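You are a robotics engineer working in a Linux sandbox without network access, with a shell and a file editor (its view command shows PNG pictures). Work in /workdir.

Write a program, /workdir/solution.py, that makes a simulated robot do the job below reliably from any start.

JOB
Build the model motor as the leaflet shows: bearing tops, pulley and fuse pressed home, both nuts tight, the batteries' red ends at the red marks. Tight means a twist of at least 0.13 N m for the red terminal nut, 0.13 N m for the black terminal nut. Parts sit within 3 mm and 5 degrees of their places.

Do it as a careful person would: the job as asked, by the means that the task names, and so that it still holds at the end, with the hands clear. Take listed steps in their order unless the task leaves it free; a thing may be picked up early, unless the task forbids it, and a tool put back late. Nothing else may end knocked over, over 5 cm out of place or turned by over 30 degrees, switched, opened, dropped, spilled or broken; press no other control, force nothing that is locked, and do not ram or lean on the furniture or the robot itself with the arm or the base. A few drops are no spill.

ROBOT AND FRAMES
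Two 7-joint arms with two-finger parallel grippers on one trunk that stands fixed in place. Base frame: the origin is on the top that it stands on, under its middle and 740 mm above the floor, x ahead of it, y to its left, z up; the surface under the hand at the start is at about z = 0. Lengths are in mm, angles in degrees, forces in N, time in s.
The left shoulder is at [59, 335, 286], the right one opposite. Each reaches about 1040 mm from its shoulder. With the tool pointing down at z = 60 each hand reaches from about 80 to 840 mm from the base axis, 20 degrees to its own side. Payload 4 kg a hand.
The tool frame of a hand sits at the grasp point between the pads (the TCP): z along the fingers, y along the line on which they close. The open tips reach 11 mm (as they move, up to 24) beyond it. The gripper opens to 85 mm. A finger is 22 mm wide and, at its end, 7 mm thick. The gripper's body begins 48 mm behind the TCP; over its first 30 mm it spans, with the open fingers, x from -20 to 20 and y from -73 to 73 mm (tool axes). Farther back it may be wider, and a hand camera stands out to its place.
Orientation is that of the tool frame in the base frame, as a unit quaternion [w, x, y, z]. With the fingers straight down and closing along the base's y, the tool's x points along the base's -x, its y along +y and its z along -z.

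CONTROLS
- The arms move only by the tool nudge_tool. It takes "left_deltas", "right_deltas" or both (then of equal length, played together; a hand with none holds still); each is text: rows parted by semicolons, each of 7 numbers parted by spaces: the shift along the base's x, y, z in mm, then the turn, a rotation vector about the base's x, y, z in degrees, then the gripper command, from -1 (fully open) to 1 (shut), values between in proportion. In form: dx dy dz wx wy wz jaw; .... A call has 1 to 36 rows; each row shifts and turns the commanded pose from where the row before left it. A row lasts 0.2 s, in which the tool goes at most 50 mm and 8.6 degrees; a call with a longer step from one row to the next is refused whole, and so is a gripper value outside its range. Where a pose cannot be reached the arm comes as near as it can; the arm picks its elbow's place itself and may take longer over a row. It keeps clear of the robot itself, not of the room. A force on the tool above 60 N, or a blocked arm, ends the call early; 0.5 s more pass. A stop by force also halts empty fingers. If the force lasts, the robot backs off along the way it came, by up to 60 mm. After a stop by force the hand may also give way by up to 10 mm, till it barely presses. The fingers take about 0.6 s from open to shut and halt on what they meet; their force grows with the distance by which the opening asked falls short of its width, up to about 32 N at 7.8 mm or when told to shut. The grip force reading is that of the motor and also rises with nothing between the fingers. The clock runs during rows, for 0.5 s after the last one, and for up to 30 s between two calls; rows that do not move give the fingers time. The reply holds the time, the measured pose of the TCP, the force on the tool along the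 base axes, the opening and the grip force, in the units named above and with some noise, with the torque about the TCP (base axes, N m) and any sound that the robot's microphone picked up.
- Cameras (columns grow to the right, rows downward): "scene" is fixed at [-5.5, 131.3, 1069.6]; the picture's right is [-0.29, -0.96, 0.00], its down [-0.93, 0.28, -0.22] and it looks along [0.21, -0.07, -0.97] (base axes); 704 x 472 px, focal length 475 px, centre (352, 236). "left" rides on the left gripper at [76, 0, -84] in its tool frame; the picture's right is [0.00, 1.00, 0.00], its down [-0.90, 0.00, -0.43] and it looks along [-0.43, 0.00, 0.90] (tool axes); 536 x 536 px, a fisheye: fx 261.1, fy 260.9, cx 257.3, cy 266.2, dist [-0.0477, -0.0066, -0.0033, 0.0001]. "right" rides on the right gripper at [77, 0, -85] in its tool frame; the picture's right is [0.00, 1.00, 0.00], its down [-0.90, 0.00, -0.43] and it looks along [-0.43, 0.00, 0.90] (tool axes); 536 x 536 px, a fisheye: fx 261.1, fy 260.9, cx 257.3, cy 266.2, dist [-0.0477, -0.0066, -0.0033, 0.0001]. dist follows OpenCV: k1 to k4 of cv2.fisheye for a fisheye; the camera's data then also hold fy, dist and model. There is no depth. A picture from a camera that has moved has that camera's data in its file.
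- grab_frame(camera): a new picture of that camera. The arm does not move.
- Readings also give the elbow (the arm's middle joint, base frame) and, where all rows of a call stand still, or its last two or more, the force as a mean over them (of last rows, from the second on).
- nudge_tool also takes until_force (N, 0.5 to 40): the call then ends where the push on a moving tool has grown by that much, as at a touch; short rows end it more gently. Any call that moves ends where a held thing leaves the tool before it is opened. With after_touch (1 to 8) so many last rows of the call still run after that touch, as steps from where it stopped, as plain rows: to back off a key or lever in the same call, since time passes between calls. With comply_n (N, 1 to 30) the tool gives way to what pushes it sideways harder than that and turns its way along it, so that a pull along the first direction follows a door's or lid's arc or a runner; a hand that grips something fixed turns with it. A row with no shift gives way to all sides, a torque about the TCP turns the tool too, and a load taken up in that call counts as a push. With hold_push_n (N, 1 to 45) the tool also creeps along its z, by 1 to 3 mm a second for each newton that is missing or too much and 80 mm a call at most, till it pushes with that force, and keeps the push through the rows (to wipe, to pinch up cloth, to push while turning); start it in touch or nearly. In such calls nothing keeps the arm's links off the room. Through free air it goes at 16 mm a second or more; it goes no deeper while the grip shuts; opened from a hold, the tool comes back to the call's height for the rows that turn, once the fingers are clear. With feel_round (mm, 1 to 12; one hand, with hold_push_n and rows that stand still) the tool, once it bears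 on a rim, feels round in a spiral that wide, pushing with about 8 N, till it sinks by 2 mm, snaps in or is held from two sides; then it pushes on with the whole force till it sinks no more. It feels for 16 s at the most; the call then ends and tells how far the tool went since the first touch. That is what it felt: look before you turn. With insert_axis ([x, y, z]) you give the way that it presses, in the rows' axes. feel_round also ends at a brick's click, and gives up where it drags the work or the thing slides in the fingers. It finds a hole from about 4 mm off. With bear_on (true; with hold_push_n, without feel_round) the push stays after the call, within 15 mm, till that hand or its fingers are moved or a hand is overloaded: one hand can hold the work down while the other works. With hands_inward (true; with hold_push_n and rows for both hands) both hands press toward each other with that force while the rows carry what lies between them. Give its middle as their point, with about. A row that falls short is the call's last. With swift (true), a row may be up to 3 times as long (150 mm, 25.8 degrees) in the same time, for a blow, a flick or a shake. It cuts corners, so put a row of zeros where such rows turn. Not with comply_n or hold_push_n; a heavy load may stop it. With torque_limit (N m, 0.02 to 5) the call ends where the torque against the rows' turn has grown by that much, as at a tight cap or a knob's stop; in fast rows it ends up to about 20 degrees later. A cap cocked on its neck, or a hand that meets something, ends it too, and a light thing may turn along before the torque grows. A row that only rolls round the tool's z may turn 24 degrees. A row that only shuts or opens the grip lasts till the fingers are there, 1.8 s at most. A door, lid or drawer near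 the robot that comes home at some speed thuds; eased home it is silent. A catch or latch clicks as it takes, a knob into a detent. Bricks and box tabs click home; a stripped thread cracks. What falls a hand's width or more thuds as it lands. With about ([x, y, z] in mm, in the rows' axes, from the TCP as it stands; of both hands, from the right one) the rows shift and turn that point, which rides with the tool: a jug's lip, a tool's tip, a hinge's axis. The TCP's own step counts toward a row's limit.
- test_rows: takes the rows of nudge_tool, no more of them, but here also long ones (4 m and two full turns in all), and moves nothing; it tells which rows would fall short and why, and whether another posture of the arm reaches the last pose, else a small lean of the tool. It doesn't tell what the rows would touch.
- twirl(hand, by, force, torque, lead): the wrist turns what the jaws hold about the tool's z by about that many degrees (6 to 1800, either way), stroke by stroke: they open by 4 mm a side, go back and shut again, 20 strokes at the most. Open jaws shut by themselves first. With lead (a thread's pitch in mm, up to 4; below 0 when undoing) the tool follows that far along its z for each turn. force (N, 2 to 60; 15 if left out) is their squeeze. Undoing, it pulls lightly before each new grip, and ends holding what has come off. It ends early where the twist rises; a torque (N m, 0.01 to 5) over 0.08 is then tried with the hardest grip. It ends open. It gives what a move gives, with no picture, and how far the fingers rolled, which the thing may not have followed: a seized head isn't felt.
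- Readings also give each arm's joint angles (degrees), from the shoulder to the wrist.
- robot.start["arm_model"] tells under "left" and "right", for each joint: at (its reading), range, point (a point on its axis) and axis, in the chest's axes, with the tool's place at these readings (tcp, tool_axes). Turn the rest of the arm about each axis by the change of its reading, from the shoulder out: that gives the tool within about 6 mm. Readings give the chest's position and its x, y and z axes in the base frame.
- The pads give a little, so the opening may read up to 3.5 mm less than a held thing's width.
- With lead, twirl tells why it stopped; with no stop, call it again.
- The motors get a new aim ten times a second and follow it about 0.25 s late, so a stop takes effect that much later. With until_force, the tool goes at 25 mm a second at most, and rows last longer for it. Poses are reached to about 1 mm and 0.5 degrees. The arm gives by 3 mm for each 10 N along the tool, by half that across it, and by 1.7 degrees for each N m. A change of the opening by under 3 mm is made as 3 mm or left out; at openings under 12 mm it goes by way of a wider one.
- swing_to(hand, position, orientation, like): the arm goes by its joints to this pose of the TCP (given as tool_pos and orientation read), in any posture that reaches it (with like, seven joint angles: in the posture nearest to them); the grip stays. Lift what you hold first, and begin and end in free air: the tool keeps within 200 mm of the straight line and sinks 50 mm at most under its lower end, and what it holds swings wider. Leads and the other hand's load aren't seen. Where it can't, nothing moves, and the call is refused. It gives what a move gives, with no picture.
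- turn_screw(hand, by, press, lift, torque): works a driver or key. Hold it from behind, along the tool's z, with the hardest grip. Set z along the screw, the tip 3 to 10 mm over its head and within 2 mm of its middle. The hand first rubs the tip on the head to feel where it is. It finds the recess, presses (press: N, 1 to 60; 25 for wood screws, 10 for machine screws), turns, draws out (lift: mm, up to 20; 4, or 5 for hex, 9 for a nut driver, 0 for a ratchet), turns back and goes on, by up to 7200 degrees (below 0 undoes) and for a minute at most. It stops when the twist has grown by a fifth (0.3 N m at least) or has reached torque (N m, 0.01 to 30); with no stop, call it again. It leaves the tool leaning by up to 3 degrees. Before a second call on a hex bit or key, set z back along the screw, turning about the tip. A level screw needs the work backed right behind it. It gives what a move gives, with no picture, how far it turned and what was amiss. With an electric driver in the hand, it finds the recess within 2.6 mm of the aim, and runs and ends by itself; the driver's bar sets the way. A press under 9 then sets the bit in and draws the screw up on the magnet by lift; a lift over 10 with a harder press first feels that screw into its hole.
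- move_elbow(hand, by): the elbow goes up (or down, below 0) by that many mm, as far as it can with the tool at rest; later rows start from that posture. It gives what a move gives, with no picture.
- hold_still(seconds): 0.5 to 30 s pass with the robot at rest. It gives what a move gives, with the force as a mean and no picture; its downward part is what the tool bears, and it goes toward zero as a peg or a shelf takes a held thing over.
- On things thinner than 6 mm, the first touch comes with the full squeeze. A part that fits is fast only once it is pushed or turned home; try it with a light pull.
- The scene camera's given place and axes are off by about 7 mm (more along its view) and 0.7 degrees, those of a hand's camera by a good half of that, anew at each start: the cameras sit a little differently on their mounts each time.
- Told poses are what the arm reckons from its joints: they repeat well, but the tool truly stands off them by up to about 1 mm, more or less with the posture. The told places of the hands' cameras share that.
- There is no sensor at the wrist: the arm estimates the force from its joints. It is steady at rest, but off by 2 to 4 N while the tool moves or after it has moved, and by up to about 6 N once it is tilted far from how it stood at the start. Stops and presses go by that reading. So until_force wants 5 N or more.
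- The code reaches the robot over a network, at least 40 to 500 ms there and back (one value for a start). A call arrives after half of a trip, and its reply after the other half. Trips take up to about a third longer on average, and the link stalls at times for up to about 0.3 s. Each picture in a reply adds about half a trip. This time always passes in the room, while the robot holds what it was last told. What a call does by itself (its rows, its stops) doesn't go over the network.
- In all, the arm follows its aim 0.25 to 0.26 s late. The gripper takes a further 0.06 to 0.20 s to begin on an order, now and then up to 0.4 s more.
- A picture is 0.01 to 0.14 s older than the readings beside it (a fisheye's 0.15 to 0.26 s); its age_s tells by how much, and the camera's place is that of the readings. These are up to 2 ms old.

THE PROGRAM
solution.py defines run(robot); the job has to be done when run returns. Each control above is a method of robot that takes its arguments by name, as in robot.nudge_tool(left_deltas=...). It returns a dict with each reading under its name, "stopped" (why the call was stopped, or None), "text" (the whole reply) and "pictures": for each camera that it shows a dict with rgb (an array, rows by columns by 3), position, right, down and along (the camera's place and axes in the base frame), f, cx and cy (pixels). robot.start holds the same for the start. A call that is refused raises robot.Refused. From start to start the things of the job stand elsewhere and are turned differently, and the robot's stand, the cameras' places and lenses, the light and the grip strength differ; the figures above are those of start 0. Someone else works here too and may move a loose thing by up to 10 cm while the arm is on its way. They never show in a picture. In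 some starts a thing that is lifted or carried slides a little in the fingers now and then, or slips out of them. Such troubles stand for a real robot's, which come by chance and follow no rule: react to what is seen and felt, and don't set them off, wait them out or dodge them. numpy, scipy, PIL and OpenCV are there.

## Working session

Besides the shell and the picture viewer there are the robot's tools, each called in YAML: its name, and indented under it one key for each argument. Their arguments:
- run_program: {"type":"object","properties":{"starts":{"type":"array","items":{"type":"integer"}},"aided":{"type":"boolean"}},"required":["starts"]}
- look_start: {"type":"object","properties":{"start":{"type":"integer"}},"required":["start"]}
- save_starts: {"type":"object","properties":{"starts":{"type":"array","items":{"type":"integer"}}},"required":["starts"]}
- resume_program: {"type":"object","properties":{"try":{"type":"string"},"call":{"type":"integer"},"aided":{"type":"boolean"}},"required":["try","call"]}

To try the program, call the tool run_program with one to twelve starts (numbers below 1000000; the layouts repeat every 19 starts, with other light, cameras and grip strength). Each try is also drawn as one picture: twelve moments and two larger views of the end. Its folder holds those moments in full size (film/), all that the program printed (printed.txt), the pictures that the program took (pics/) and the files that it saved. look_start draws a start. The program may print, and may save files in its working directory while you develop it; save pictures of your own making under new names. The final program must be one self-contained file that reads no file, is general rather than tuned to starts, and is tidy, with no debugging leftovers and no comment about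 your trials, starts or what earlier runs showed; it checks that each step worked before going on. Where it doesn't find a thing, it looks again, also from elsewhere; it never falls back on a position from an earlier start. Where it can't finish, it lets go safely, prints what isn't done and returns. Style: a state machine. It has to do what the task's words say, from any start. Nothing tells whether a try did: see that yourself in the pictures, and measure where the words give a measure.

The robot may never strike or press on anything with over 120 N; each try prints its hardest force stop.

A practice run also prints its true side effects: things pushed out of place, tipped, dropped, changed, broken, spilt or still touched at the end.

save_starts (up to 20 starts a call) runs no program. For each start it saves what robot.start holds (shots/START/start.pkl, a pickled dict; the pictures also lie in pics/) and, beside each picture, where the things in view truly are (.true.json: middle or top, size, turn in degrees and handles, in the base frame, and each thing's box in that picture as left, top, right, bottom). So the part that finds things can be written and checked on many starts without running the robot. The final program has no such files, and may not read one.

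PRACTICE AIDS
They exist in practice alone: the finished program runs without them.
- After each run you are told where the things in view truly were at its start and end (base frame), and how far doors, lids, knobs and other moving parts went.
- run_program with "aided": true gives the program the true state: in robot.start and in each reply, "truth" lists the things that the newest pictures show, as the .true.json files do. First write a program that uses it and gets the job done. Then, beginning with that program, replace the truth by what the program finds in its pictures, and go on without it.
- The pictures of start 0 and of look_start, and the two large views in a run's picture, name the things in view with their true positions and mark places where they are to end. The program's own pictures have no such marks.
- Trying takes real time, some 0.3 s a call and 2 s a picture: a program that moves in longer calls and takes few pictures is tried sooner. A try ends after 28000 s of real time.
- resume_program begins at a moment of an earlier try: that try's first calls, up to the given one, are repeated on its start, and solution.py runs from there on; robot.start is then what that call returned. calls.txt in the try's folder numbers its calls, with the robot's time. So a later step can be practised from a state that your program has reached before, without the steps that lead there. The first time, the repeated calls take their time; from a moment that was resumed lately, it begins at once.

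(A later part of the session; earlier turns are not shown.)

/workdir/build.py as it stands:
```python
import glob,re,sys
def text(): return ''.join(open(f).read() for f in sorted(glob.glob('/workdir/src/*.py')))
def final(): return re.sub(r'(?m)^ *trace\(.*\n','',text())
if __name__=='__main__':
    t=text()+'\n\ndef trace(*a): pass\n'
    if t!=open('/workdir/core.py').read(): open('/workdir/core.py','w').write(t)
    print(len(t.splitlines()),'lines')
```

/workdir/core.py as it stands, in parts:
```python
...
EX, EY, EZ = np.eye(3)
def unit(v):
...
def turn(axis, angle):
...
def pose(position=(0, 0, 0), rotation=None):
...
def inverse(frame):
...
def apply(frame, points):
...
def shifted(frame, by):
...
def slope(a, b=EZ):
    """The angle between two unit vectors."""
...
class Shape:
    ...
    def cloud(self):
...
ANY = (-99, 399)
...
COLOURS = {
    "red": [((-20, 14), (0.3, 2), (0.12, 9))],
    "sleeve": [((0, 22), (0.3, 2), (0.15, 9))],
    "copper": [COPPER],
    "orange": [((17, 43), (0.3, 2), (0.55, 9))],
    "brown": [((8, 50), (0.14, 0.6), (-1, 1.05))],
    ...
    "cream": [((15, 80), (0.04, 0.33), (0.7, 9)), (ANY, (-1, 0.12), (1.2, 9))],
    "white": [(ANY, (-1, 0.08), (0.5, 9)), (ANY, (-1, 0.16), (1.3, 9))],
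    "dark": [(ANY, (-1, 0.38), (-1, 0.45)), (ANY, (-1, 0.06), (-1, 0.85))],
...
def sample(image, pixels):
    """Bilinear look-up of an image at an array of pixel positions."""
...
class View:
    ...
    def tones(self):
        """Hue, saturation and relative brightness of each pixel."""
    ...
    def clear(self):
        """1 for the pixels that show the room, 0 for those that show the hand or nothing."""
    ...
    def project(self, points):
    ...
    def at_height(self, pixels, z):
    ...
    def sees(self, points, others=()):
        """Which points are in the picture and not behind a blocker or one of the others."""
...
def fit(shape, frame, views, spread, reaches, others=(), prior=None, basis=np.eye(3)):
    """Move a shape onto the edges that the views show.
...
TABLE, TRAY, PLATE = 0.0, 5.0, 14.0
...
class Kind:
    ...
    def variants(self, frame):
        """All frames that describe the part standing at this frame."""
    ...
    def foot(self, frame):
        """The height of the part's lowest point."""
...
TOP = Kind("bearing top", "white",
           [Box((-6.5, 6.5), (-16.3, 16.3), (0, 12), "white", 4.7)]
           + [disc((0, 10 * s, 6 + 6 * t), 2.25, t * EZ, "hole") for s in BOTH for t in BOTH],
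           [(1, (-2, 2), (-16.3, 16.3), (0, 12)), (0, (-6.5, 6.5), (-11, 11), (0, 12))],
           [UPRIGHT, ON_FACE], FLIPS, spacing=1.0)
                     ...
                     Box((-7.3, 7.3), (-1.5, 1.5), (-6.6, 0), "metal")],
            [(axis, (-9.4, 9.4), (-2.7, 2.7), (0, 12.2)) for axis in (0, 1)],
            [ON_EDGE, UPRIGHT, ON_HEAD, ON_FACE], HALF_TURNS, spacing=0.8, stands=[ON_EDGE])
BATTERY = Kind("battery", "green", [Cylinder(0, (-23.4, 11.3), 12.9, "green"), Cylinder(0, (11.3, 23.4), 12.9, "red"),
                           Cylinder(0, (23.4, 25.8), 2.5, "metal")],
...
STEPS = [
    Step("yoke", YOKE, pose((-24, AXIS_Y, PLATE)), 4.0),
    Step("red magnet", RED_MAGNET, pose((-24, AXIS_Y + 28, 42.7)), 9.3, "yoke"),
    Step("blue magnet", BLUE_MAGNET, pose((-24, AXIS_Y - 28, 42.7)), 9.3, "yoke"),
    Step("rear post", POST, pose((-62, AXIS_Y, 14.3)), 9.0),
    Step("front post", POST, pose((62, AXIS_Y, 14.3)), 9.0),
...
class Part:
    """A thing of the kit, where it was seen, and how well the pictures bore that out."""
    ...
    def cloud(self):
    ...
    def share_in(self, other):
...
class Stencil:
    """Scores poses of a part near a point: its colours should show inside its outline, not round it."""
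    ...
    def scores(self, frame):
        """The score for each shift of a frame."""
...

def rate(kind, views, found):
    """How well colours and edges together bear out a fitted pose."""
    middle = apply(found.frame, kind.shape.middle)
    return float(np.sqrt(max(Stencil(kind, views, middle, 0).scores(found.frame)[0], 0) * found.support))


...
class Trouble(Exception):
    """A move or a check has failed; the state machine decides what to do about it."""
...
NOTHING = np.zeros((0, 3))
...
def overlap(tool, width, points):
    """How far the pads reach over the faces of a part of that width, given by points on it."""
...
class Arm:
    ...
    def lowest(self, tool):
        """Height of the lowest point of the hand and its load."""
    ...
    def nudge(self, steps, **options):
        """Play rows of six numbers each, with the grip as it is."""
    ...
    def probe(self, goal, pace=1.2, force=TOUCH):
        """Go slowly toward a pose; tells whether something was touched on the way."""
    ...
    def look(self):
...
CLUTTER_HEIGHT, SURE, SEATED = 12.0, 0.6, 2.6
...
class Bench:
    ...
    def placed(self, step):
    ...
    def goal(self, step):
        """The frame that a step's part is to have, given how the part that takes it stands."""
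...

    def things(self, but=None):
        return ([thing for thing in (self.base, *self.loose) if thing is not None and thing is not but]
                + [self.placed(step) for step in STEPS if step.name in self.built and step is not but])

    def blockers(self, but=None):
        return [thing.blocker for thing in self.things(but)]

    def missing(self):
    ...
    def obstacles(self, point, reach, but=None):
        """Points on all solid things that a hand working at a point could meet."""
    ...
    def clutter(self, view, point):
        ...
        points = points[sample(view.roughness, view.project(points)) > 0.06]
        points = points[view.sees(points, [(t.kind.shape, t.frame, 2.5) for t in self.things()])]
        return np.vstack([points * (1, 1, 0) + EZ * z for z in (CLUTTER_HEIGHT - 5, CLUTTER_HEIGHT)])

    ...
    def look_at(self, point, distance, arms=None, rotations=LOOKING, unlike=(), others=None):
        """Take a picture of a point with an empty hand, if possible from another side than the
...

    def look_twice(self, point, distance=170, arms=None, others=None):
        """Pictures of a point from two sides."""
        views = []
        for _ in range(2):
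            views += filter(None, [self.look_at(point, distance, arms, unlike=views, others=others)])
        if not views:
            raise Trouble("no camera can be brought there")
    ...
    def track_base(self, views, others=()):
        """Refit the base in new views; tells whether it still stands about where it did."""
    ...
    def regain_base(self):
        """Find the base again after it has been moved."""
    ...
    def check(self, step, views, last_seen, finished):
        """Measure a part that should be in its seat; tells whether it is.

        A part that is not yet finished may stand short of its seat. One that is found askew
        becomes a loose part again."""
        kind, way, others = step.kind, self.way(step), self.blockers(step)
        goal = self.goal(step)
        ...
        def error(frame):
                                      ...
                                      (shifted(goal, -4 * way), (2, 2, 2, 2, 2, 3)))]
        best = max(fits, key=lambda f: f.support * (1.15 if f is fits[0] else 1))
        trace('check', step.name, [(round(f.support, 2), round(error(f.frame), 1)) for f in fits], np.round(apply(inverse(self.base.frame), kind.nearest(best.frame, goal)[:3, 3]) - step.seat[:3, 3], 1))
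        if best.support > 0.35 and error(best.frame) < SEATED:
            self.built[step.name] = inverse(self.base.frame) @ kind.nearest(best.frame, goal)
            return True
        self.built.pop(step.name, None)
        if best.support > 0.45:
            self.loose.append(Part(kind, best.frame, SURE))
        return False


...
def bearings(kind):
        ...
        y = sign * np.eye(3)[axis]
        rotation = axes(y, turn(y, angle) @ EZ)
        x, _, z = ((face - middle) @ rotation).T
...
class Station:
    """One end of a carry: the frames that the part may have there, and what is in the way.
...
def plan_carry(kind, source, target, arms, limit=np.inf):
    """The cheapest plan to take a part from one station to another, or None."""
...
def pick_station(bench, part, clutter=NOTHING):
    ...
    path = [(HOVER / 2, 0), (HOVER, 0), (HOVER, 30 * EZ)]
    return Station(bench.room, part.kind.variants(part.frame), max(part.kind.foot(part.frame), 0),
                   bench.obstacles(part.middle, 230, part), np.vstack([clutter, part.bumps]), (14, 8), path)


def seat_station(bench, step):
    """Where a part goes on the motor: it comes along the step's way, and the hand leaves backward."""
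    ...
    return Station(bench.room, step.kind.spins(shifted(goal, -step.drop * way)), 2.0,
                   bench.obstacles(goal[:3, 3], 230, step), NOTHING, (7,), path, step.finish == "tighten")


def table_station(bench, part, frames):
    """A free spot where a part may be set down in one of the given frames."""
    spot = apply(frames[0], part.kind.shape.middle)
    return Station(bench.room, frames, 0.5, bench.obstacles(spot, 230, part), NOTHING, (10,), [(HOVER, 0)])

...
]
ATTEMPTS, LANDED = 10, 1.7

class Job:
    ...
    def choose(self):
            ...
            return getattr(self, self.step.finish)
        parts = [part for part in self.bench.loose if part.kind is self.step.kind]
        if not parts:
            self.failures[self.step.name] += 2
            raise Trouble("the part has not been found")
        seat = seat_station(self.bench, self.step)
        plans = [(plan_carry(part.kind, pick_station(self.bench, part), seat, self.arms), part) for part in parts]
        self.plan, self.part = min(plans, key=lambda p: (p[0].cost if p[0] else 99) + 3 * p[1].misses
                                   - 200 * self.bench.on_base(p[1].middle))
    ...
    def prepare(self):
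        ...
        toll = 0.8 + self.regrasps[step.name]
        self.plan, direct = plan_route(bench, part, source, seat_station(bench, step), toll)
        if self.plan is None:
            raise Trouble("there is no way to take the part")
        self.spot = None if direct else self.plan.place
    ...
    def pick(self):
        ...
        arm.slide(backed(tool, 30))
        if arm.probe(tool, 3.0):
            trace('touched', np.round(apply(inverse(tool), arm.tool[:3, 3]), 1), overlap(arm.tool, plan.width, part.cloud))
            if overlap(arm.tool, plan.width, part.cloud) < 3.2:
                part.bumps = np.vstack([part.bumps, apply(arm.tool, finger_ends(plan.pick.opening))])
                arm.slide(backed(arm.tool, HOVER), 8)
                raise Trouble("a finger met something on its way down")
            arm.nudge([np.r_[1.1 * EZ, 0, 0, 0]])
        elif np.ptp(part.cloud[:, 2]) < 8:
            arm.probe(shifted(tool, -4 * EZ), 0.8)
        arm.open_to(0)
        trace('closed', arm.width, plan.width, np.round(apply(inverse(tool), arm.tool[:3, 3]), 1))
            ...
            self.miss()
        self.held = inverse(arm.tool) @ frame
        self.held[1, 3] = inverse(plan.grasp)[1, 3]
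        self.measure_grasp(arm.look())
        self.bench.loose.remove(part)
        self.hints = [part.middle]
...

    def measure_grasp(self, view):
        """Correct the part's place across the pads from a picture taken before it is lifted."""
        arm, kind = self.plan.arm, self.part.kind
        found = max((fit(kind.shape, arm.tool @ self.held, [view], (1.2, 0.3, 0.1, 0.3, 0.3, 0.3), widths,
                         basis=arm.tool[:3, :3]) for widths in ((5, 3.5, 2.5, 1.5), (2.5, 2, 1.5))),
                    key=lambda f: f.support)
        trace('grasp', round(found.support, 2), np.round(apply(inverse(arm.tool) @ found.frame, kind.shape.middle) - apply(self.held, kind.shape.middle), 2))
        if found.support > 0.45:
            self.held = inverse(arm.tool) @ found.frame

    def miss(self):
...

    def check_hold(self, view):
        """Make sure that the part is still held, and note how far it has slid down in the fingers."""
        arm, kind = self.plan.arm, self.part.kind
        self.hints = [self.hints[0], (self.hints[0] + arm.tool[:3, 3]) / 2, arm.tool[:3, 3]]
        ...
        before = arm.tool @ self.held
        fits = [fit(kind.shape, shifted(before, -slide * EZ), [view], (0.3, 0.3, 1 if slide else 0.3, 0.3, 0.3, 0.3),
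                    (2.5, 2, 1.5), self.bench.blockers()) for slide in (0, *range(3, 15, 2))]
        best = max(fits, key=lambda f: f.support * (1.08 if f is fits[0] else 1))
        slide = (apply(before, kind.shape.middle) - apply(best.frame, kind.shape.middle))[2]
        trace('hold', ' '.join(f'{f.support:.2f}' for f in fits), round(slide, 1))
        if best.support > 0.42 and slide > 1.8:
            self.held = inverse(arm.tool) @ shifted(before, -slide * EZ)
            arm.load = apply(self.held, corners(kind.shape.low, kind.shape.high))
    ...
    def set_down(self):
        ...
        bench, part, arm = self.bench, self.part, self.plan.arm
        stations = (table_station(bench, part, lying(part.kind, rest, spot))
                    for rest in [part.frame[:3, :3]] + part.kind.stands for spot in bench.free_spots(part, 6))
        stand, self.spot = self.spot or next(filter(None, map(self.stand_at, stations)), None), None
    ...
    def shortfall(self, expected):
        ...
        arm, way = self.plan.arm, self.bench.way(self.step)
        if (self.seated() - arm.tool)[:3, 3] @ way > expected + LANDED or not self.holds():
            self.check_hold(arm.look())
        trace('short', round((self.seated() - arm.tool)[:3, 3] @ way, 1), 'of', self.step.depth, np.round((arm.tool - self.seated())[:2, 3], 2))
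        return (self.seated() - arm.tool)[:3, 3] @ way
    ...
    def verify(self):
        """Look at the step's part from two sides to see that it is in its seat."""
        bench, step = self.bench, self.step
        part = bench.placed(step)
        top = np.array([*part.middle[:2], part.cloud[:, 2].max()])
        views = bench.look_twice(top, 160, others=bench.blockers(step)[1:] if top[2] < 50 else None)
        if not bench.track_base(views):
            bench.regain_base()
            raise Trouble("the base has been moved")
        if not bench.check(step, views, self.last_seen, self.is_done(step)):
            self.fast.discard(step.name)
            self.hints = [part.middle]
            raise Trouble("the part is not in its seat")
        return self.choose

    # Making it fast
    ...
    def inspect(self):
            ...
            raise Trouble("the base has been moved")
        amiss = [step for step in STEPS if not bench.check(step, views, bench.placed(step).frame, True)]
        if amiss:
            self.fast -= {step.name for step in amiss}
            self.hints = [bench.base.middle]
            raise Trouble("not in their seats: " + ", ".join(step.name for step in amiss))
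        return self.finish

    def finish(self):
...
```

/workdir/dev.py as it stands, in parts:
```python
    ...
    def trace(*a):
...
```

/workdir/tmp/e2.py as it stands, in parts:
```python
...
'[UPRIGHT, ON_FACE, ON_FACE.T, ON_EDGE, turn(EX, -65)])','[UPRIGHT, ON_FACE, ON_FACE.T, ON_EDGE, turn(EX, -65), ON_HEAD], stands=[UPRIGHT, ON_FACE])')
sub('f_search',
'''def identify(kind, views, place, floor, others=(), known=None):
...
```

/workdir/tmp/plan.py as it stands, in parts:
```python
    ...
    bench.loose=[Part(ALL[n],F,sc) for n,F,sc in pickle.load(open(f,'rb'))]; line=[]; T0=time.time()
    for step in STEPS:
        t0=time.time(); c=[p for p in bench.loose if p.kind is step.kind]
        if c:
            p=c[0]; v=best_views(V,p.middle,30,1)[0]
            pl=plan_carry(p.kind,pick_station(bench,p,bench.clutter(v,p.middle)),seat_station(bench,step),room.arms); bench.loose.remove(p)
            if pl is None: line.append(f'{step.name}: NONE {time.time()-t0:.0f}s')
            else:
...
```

```bash
cd /workdir && cat > tmp/tone.py <<'EOF'
from off import *
import dev,json
sys.path.insert(0,'/workdir/tmp')
from zoom import load_view,job_at,RC
out=[]
for d in sorted(glob.glob('/workdir/runs/019_*')+glob.glob('/workdir/runs/02*')):
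    run=os.path.basename(d)
    try: job=job_at(run,130)
    except Exception as e: print(run,e); continue
    R=RC.setdefault(run,{x[3]:x for x in recs(run) if len(x)>3}); rows=[]
    for f in sorted(glob.glob(d+'/v/*.png')):
        n=int(os.path.basename(f)[:4]); tr=R[n][2].get('truth',[])
        tops=[t for t in tr if t['name']=='bearing top' and t['centre'][2]<13 and t['tilt']<5]
        if not tops: continue
        v=load_view(run,n,job)
        for t in tops:
            c=np.array(t['centre'],float)+(0,0,6)
            if np.linalg.norm(v.eye-c)>270 or not v.sees(c[None])[0] or slope(unit(v.eye-c))>40: continue
            T=np.moveaxis(v.tones.astype(np.float32),0,2)
            a=np.median(sample(T,v.project(c+np.array([(0,0,0),(1.5,0,0),(0,1.5,0),(-1.5,0,0),(0,-1.5,0)]))),0)
            ring=c+np.array([(24*np.cos(k),24*np.sin(k),-12) for k in np.arange(0,6.28,.4)]); b=np.median(sample(T,v.project(ring)),0)
            rows.append((*a,*b,n))
    rows=np.array(rows); out.append((run,rows))
    print(run,len(rows),'top h',np.round(np.percentile(rows[:,0],(10,50,90))),'s',np.round(np.percentile(rows[:,1],(10,50,90)),2),'v',np.round(np.percentile(rows[:,2],(0,10,50,90)),2),'| ring s',np.round(np.percentile(rows[:,4],(0,50)),2),'v',np.round(np.percentile(rows[:,5],(0,50,100)),2),'ratio',np.round(np.percentile(rows[:,2]/rows[:,5],(0,50)),2))
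pickle.dump(out,open('tmp/tone.pkl','wb'))
EOF
./py tmp/tone.py; grep -n -B3 TROUBLE runs/021_start19/log.txt | cut -c1-200
```

```text
019_start19 24 top h [ 10.  41. 209.] s [0.02 0.06 0.11] v [1.02 1.09 1.42 1.62] | ring s [0.12 0.15] v [0.71 1.05 1.35] ratio [1.16 1.36]
019_start20 25 top h [-25.  31. 212.] s [0.02 0.05 0.08] v [1.03 1.14 1.47 1.66] | ring s [0.12 0.15] v [0.71 0.99 1.23] ratio [1.25 1.44]
020_start19 29 top h [ 19.  34. 208.] s [0.03 0.06 0.13] v [0.5  0.86 1.38 1.64] | ring s [0.11 0.19] v [0.53 1.05 1.27] ratio [0.72 1.33]
020_start20 23 top h [ -9.  34. 209.] s [0.02 0.05 0.12] v [0.31 1.08 1.5  1.61] | ring s [0.11 0.17] v [0.54 1.02 1.22] ratio [0.57 1.42]
020_start28 31 top h [  5.  37. 168.] s [0.02 0.06 0.11] v [0.22 0.93 1.3  1.59] | ring s [0.1  0.17] v [0.52 0.9  1.26] ratio [0.43 1.37]
021_start19 24 top h [ 23.  44. 194.] s [0.04 0.07 0.13] v [0.48 0.93 1.37 1.67] | ring s [0.11 0.16] v [0.56 1.03 1.31] ratio [0.86 1.35]
021_start20 22 top h [-32.  32. 199.] s [0.02 0.05 0.12] v [0.56 1.14 1.46 1.6 ] | ring s [0.12 0.16] v [0.67 1.03 1.23] ratio [0.83 1.4 ]
021_start21 10 top h [ 10. 195. 233.] s [0.02 0.05 0.1 ] v [1.17 1.23 1.4  1.53] | ring s [0.12 0.16] v [0.74 1.1  1.36] ratio [1.   1.28]
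021_start22 28 top h [-19.  29. 143.] s [0.01 0.05 0.11] v [0.53 1.2  1.44 1.54] | ring s [0.12 0.22] v [0.5  0.97 1.21] ratio [1.   1.49]
021_start25 59 top h [ 34.  41. 187.] s [0.04 0.11 0.15] v [0.87 1.2  1.4  1.74] | ring s [0.06 0.11] v [0.61 0.87 1.39] ratio [1.23 1.59]
021_start33 23 top h [  8.  31. 236.] s [0.02 0.07 0.15] v [0.37 0.99 1.33 1.52] | ring s [0.1  0.17] v [0.48 0.96 1.26] ratio [0.62 1.39]
225-[351 296s] == choose rear bearing top
226-[351 297s] == sight front bearing top
227-[356 301s] refind (0.0, array([362. , 275.1,  10.4]), array([2.3, 1.5]), 4.2)
228:[356 301s] TROUBLE the part is not where it was
```

```bash
cd /workdir && cat > tmp/tone2.py <<'EOF'
from off import *
import dev,json
sys.path.insert(0,'/workdir/tmp')
from zoom import load_view,job_at,RC
OPT={'old':COLOURS['white'],
'a':[(ANY,(-1,0.05),(0.9,9)),((0,75),(-1,0.3),(0.45,9)),(ANY,(-1,0.14),(1.35,9))],
'b':[(ANY,(-1,0.06),(1.05,9)),((0,75),(-1,0.28),(0.4,9)),(ANY,(-1,0.10),(1.3,9))],
'c':[(ANY,(-1,0.05),(0.6,9)),((-10,90),(-1,0.28),(0.4,9)),(ANY,(-1,0.10),(1.3,9))],
'd':[(ANY,(-1,0.07),(1.1,9)),((-10,90),(-1,0.25),(0.4,9)),(ANY,(-1,0.13),(1.4,9))],
}
res={k:[] for k in OPT}; ids=[]
for run,rows in pickle.load(open('tmp/tone.pkl','rb')):
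    job=job_at(run,130); R=RC.setdefault(run,{x[3]:x for x in recs(run) if len(x)>3})
    for n in sorted(set(rows[:,6].astype(int))):
        v=load_view(run,n,job)
        for t in R[n][2]['truth']:
            if t['name']!='bearing top' or t['centre'][2]>13 or t['tilt']>5: continue
            c=np.array(t['centre'],float)
            if np.linalg.norm(v.eye-c)>270 or not v.sees(c+np.array([(0,0,0),(15,0,0),(0,15,0),(-15,0,0),(0,-15,0)])).all() or slope(unit(v.eye-c))>35: continue
            fr=true_frame(t)
            if fit(TOP.shape,fr,[v],(2,2,2,2,2,2),(4,3,2,1.5)).support<0.55: continue
            ids.append((run,n))
            for k,b in OPT.items():
                COLOURS['white']=b; v.maps.clear(); res[k].append(Stencil(TOP,[v],c,2).scores(fr).max())
for k,x in res.items():
    x=np.array(x); print(k,len(x),np.round(np.percentile(x,(0,2,5,10,25,50)),2),[(ids[i][0][2:],ids[i][1]) for i in x.argsort()[:4]])
EOF
./py tmp/tone2.py; ./py tmp/zw.py 120 021_start19:356:359,275,11
```

```text
old 253 [-0.18 -0.04  0.13  0.21  0.54  0.69] [('1_start25', np.int64(464)), ('1_start25', np.int64(437)), ('1_start25', np.int64(491)), ('1_start25', np.int64(410))]
a 253 [0.07 0.23 0.4  0.52 0.65 0.74] [('0_start19', np.int64(116)), ('0_start28', np.int64(254)), ('0_start28', np.int64(259)), ('0_start28', np.int64(248))]
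b 253 [0.01 0.26 0.38 0.54 0.65 0.74] [('0_start19', np.int64(116)), ('1_start25', np.int64(112)), ('1_start19', np.int64(120)), ('0_start28', np.int64(259))]
c 253 [0.02 0.21 0.39 0.57 0.69 0.78] [('0_start19', np.int64(116)), ('1_start25', np.int64(112)), ('1_start19', np.int64(120)), ('0_start28', np.int64(259))]
d 253 [0.03 0.29 0.44 0.56 0.67 0.75] [('0_start19', np.int64(116)), ('1_start19', np.int64(120)), ('0_start28', np.int64(259)), ('0_start28', np.int64(254))]
```

View /workdir/tmp/a.png

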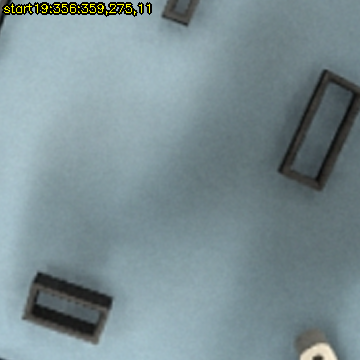

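```bash
cd /workdir && cat > tmp/e4.py <<'EOF'
import sys; sys.path.insert(0,'/workdir')
from sub import sub
sub('d_view','''[(ANY, (-1, 0.08), (0.5, 9)), (ANY, (-1, 0.16), (1.3, 9))]''','''[((-10, 90), (-1, 0.25), (0.4, 9)), (ANY, (-1, 0.07), (1.1, 9)), (ANY, (-1, 0.13), (1.4, 9))]''')
sub('e_kit','''            [(axis, (-9.4, 9.4), (-2.7, 2.7), (0, 12.2)) for axis in (0, 1)],
''','''            [(axis, (-9.4, 9.4), (-2.7, 2.7), (0, 12.2)) for axis in (0, 1)]
            + [(2, (-7.3, 7.3), (-2, 2), (-6.6, 12.2))],
''')
sub('f_search','''def rate(kind, views, found):
    """How well colours and edges together bear out a fitted pose."""
    middle = apply(found.frame, kind.shape.middle)
    return float(np.sqrt(max(Stencil(kind, views, middle, 0).scores(found.frame)[0], 0) * found.support))
''','''def rate(kind, views, found):
    """How well colours and edges together bear out a fitted pose; very plain edges will do alone."""
    colours = Stencil(kind, views, apply(found.frame, kind.shape.middle), 0).scores(found.frame)[0]
    return float(np.sqrt(max(colours, 1.5 * (found.support - 0.5), 0) * found.support))
''')
sub('i_bench','''    def things(self, but=None):
        return ([thing for thing in (self.base, *self.loose) if thing is not None and thing is not but]
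                + [self.placed(step) for step in STEPS if step.name in self.built and step is not but])

    def blockers(self, but=None):
        return [thing.blocker for thing in self.things(but)]
''','''    def is_pinned(self, step):
        """Whether a later step's part has been built over the seat of this one."""
        lifted = Part(step.kind, shifted(self.goal(step), 8 * EZ))
        return any(self.placed(later).share_in(lifted) > 0
                   for later in STEPS[STEPS.index(step) + 1:] if later.name in self.built)

    def things(self, but=None):
        """The base and all parts; but may name one of them, or a step, to be left out."""
        return ([thing for thing in (self.base, *self.loose) if thing is not None and thing is not but]
                + [self.placed(step) for step in STEPS if step.name in self.built and step is not but])

    def blockers(self, but=None):
        return [thing.blocker for thing in self.things(but)]
''','''        points = points[view.sees(points, [(t.kind.shape, t.frame, 2.5) for t in self.things()])]
''','''        behind = view.at_height(view.project(points), TABLE)
        points = points[view.sees(behind, [(thing.kind.shape, thing.frame, 2.5) for thing in self.things()])]
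''','''    def look_twice(self, point, distance=170, arms=None, others=None):
        """Pictures of a point from two sides."""
        views = []
        for _ in range(2):
            views += filter(None, [self.look_at(point, distance, arms, unlike=views, others=others)])
''','''    def look_twice(self, point, distance=170, earlier=(), others=None):
        """Pictures of a point from two more sides, added to the earlier ones."""
        views = list(earlier)
        for _ in range(2):
            views += filter(None, [self.look_at(point, distance, unlike=views, others=others)])
''','''        """Measure a part that should be in its seat; tells whether it is.

        A part that is not yet finished may stand short of its seat. One that is found askew
        becomes a loose part again."""
''','''        """Measure a part that should be in its seat; gives whether it is, and the best fit.

        A part that is not yet finished may stand short of its seat."""
''','''        best = max(fits, key=lambda f: f.support * (1.15 if f is fits[0] else 1))
''','''        possible = [f for f in fits[1:] if (f.frame - goal)[:3] @ (*kind.shape.middle, 1) @ way < 1.5]
        best = max([fits[0], *possible], key=lambda f: f.support * (1.15 if f is fits[0] else 1))
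''','''        if best.support > 0.35 and error(best.frame) < SEATED:
            self.built[step.name] = inverse(self.base.frame) @ kind.nearest(best.frame, goal)
            return True
        self.built.pop(step.name, None)
        if best.support > 0.45:
            self.loose.append(Part(kind, best.frame, SURE))
        return False
''','''        seated = best.support > 0.35 and error(best.frame) < SEATED
        if seated:
            self.built[step.name] = inverse(self.base.frame) @ kind.nearest(best.frame, goal)
        return seated, best
''')
sub('j_grasp','''turn(y, angle) @ EZ)''','''turn(y, angle) @ np.roll(y, 1))''',
'''    return Station(bench.room, part.kind.variants(part.frame), max(part.kind.foot(part.frame), 0),
                   bench.obstacles(part.middle, 230, part), np.vstack([clutter, part.bumps]), (14, 8), path)
''','''    return Station(bench.room, part.kind.variants(part.frame), max(part.kind.foot(part.frame), 0),
                   np.vstack([bench.obstacles(part.middle, 230, part), part.bumps]), clutter, (14, 8), path)
''','''def seat_station(bench, step):''','''def seat_station(bench, step, part):''',
'''bench.obstacles(goal[:3, 3], 230, step), NOTHING''','''bench.obstacles(goal[:3, 3], 230, part), NOTHING''',
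'''def table_station(bench, part, frames):''','''def table_station(bench, part, frames, floor=0.5):''',
'''Station(bench.room, frames, 0.5,''','''Station(bench.room, frames, floor,''')
sub('k_job','''        parts = [part for part in self.bench.loose if part.kind is self.step.kind]
''','''        if self.bench.is_pinned(self.step):
            return self.finish
        parts = [part for part in self.bench.loose if part.kind is self.step.kind]
''','''        seat = seat_station(self.bench, self.step)
        plans = [(plan_carry(part.kind, pick_station(self.bench, part), seat, self.arms), part) for part in parts]
''','''        plans = [(plan_carry(part.kind, pick_station(self.bench, part), seat_station(self.bench, self.step, part),
                             self.arms), part) for part in parts]
''','''seat_station(bench, step), toll)
        if self.plan is None:
''','''seat_station(bench, step, part), toll)
        if self.plan is None:
            part.bumps = NOTHING
''','''        if arm.probe(tool, 3.0):
            trace('touched', np.round(apply(inverse(tool), arm.tool[:3, 3]), 1), overlap(arm.tool, plan.width, part.cloud))
            if overlap(arm.tool, plan.width, part.cloud) < 3.2:
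''','''        if arm.probe(tool, 3.0) or np.ptp(part.cloud[:, 2]) < THIN and arm.probe(shifted(tool, -9 * EZ), 0.8):
            trace('touched', np.round(apply(inverse(tool), arm.tool[:3, 3]), 1), overlap(arm.tool, plan.width, part.cloud), arm.lowest(arm.tool))
            if min(overlap(arm.tool, plan.width, part.cloud), part.cloud[:, 2].max() - arm.lowest(arm.tool)) < 3.2:
''','''            arm.nudge([np.r_[1.1 * EZ, 0, 0, 0]])
        elif np.ptp(part.cloud[:, 2]) < 8:
            arm.probe(shifted(tool, -4 * EZ), 0.8)
''','''            arm.nudge([np.r_[EZ, 0, 0, 0]])
''','''        self.held = inverse(arm.tool) @ frame
        self.held[1, 3] = inverse(plan.grasp)[1, 3]
        self.measure_grasp(arm.look())
''','''        self.held = self.measure_grasp(frame)
''','''    def measure_grasp(self, view):
        """Correct the part's place across the pads from a picture taken before it is lifted."""
        arm, kind = self.plan.arm, self.part.kind
        found = max((fit(kind.shape, arm.tool @ self.held, [view],''','''    def measure_grasp(self, frame):
        """How a part that lay at a frame sits in the hand, from a picture taken before it is lifted."""
        arm, kind = self.plan.arm, self.part.kind
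        held, view = inverse(arm.tool) @ frame, arm.look()
        held[1, 3] = inverse(self.plan.grasp)[1, 3]
        found = max((fit(kind.shape, arm.tool @ held, [view],''','''kind.shape.middle) - apply(self.held, kind.shape.middle), 2))
        if found.support > 0.45:
            self.held = inverse(arm.tool) @ found.frame
''','''kind.shape.middle) - apply(held, kind.shape.middle), 2))
        if found.support < 0.3 and not self.part.misses:
            self.miss()
        return inverse(arm.tool) @ found.frame if found.support > 0.45 else held
''','''    def check_hold(self, view):
        """Make sure that the part is still held, and note how far it has slid down in the fingers."""
''','''    def check_hold(self, view, way=-EZ):
        """Make sure that the part is still held, and note how far it has slid that way in the fingers."""
''','''shifted(before, -slide * EZ), [view]''','''shifted(before, slide * way), [view]''',
'''        slide = (apply(before, kind.shape.middle) - apply(best.frame, kind.shape.middle))[2]
''','''        slide = (apply(best.frame, kind.shape.middle) - apply(before, kind.shape.middle)) @ way
''','''inverse(arm.tool) @ shifted(before, -slide * EZ)''','''inverse(arm.tool) @ shifted(before, slide * way)''',
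'''        stations = (table_station(bench, part, lying(part.kind, rest, spot))
''','''        stations = (table_station(bench, part, lying(part.kind, rest, spot), floor) for floor in (0.5, -20)
''','''        if (self.seated() - arm.tool)[:3, 3] @ way > expected + LANDED or not self.holds():
            self.check_hold(arm.look())
''','''        excess = (self.seated() - arm.tool)[:3, 3] @ way - expected
        if not -3 < excess < LANDED or not self.holds():
            self.check_hold(arm.look(), -EZ * np.sign(excess))
''','''        """Look at the step's part from two sides to see that it is in its seat."""
        bench, step = self.bench, self.step
        part = bench.placed(step)
        top = np.array([*part.middle[:2], part.cloud[:, 2].max()])
        views = bench.look_twice(top, 160, others=bench.blockers(step)[1:] if top[2] < 50 else None)
        if not bench.track_base(views):
            bench.regain_base()
            raise Trouble("the base has been moved")
        if not bench.check(step, views, self.last_seen, self.is_done(step)):
            self.fast.discard(step.name)
            self.hints = [part.middle]
            raise Trouble("the part is not in its seat")
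        return self.choose
''','''        """See from two sides, and in doubt from two more, that the step's part is in its seat."""
        bench, step = self.bench, self.step
        part, views = bench.placed(step), []
        top = np.array([*part.middle[:2], part.cloud[:, 2].max()])
        for _ in range(2):
            views = bench.look_twice(top, 160, views, bench.blockers(step)[1:] if top[2] < 50 else None)
            if not bench.track_base(views):
                bench.regain_base()
            seated, found = bench.check(step, views, self.last_seen, self.is_done(step))
            if seated:
                return self.choose
        del bench.built[step.name]
        self.fast.discard(step.name)
        self.hints = [part.middle]
        if found.support > 0.45:
            bench.loose.append(Part(step.kind, found.frame, SURE))
        raise Trouble("the part is not in its seat")
''','''        amiss = [step for step in STEPS if not bench.check(step, views, bench.placed(step).frame, True)]
        if amiss:
            self.fast -= {step.name for step in amiss}
            self.hints = [bench.base.middle]
            raise Trouble("not in their seats: " + ", ".join(step.name for step in amiss))
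        return self.finish
''','''        for step in STEPS:
            self.step, self.last_seen = step, bench.placed(step).frame
            if not bench.check(step, views, self.last_seen, True)[0]:
                self.verify()
        return self.finish
''','''ATTEMPTS, LANDED = 10, 1.7''','''ATTEMPTS, LANDED, THIN = 10, 1.7, 8.0''')
EOF
python tmp/e4.py && python build.py && ./py tmp/pr.py 021_start20:692 021_start19:875 021_start22:781 2>&1 | grep -v "stop\|None"; cat > tmp/pin.py <<'EOF'
from off import *
import dev
job,_=dev.load('021_start19',1049); b=job.bench; full=dict(b.built)
for s in STEPS:
    b.built={k:v for k,v in full.items() if k!=s.name}; print(s.name,b.is_pinned(s))
EOF
./py tmp/pin.py
```

```text
2454 lines
021_start20:692 prepare fuse
   refind (np.float64(0.86), array([456. , 376.5,   7.6]), array([0.3, 3.1]), 4.5)
   steady [(0.77, 4.3), (0.88, 5.0)]
   up [0.96 0.28 0.  ]
   first 6.11 2.28
   plan left 2.28 18.8 33 [0, 0] [  1.7 -22.7   2.8] STAGE
   time 25.5
021_start19:875 prepare fuse
   refind (np.float64(0.85), array([428. , -52.4,   1.8]), array([0.9, 0.8]), -1.0)
   steady [(0.67, -1.5), (0.78, -0.0)]
   up [-0.87 -0.5  -0.  ]
   first 0.0 5.09
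   plan left 5.09 18.8 33 [53, 38] [  0.  -21.5  21.6] 
   time 4.1
021_start22:781 prepare fuse
   refind (np.float64(0.85), array([342.3,  86.6,   8.3]), array([0.4, 3.9]), 5.3)
   steady [(0.73, 5.3), (0.85, 5.0)]
   up [ 0.05 -1.    0.  ]
   first 0.0 5.09
   plan right 5.09 18.8 33 [52, 38] [  0.  -21.5  21.6] 
   time 6.3
yoke True
red magnet False
blue magnet False
rear post True
front post True
armature True
rear bearing top False
front bearing top False
pulley False
red side brush holder True
black side brush holder True
red nut False
black nut False
fuse False
rear battery False
front battery False
```

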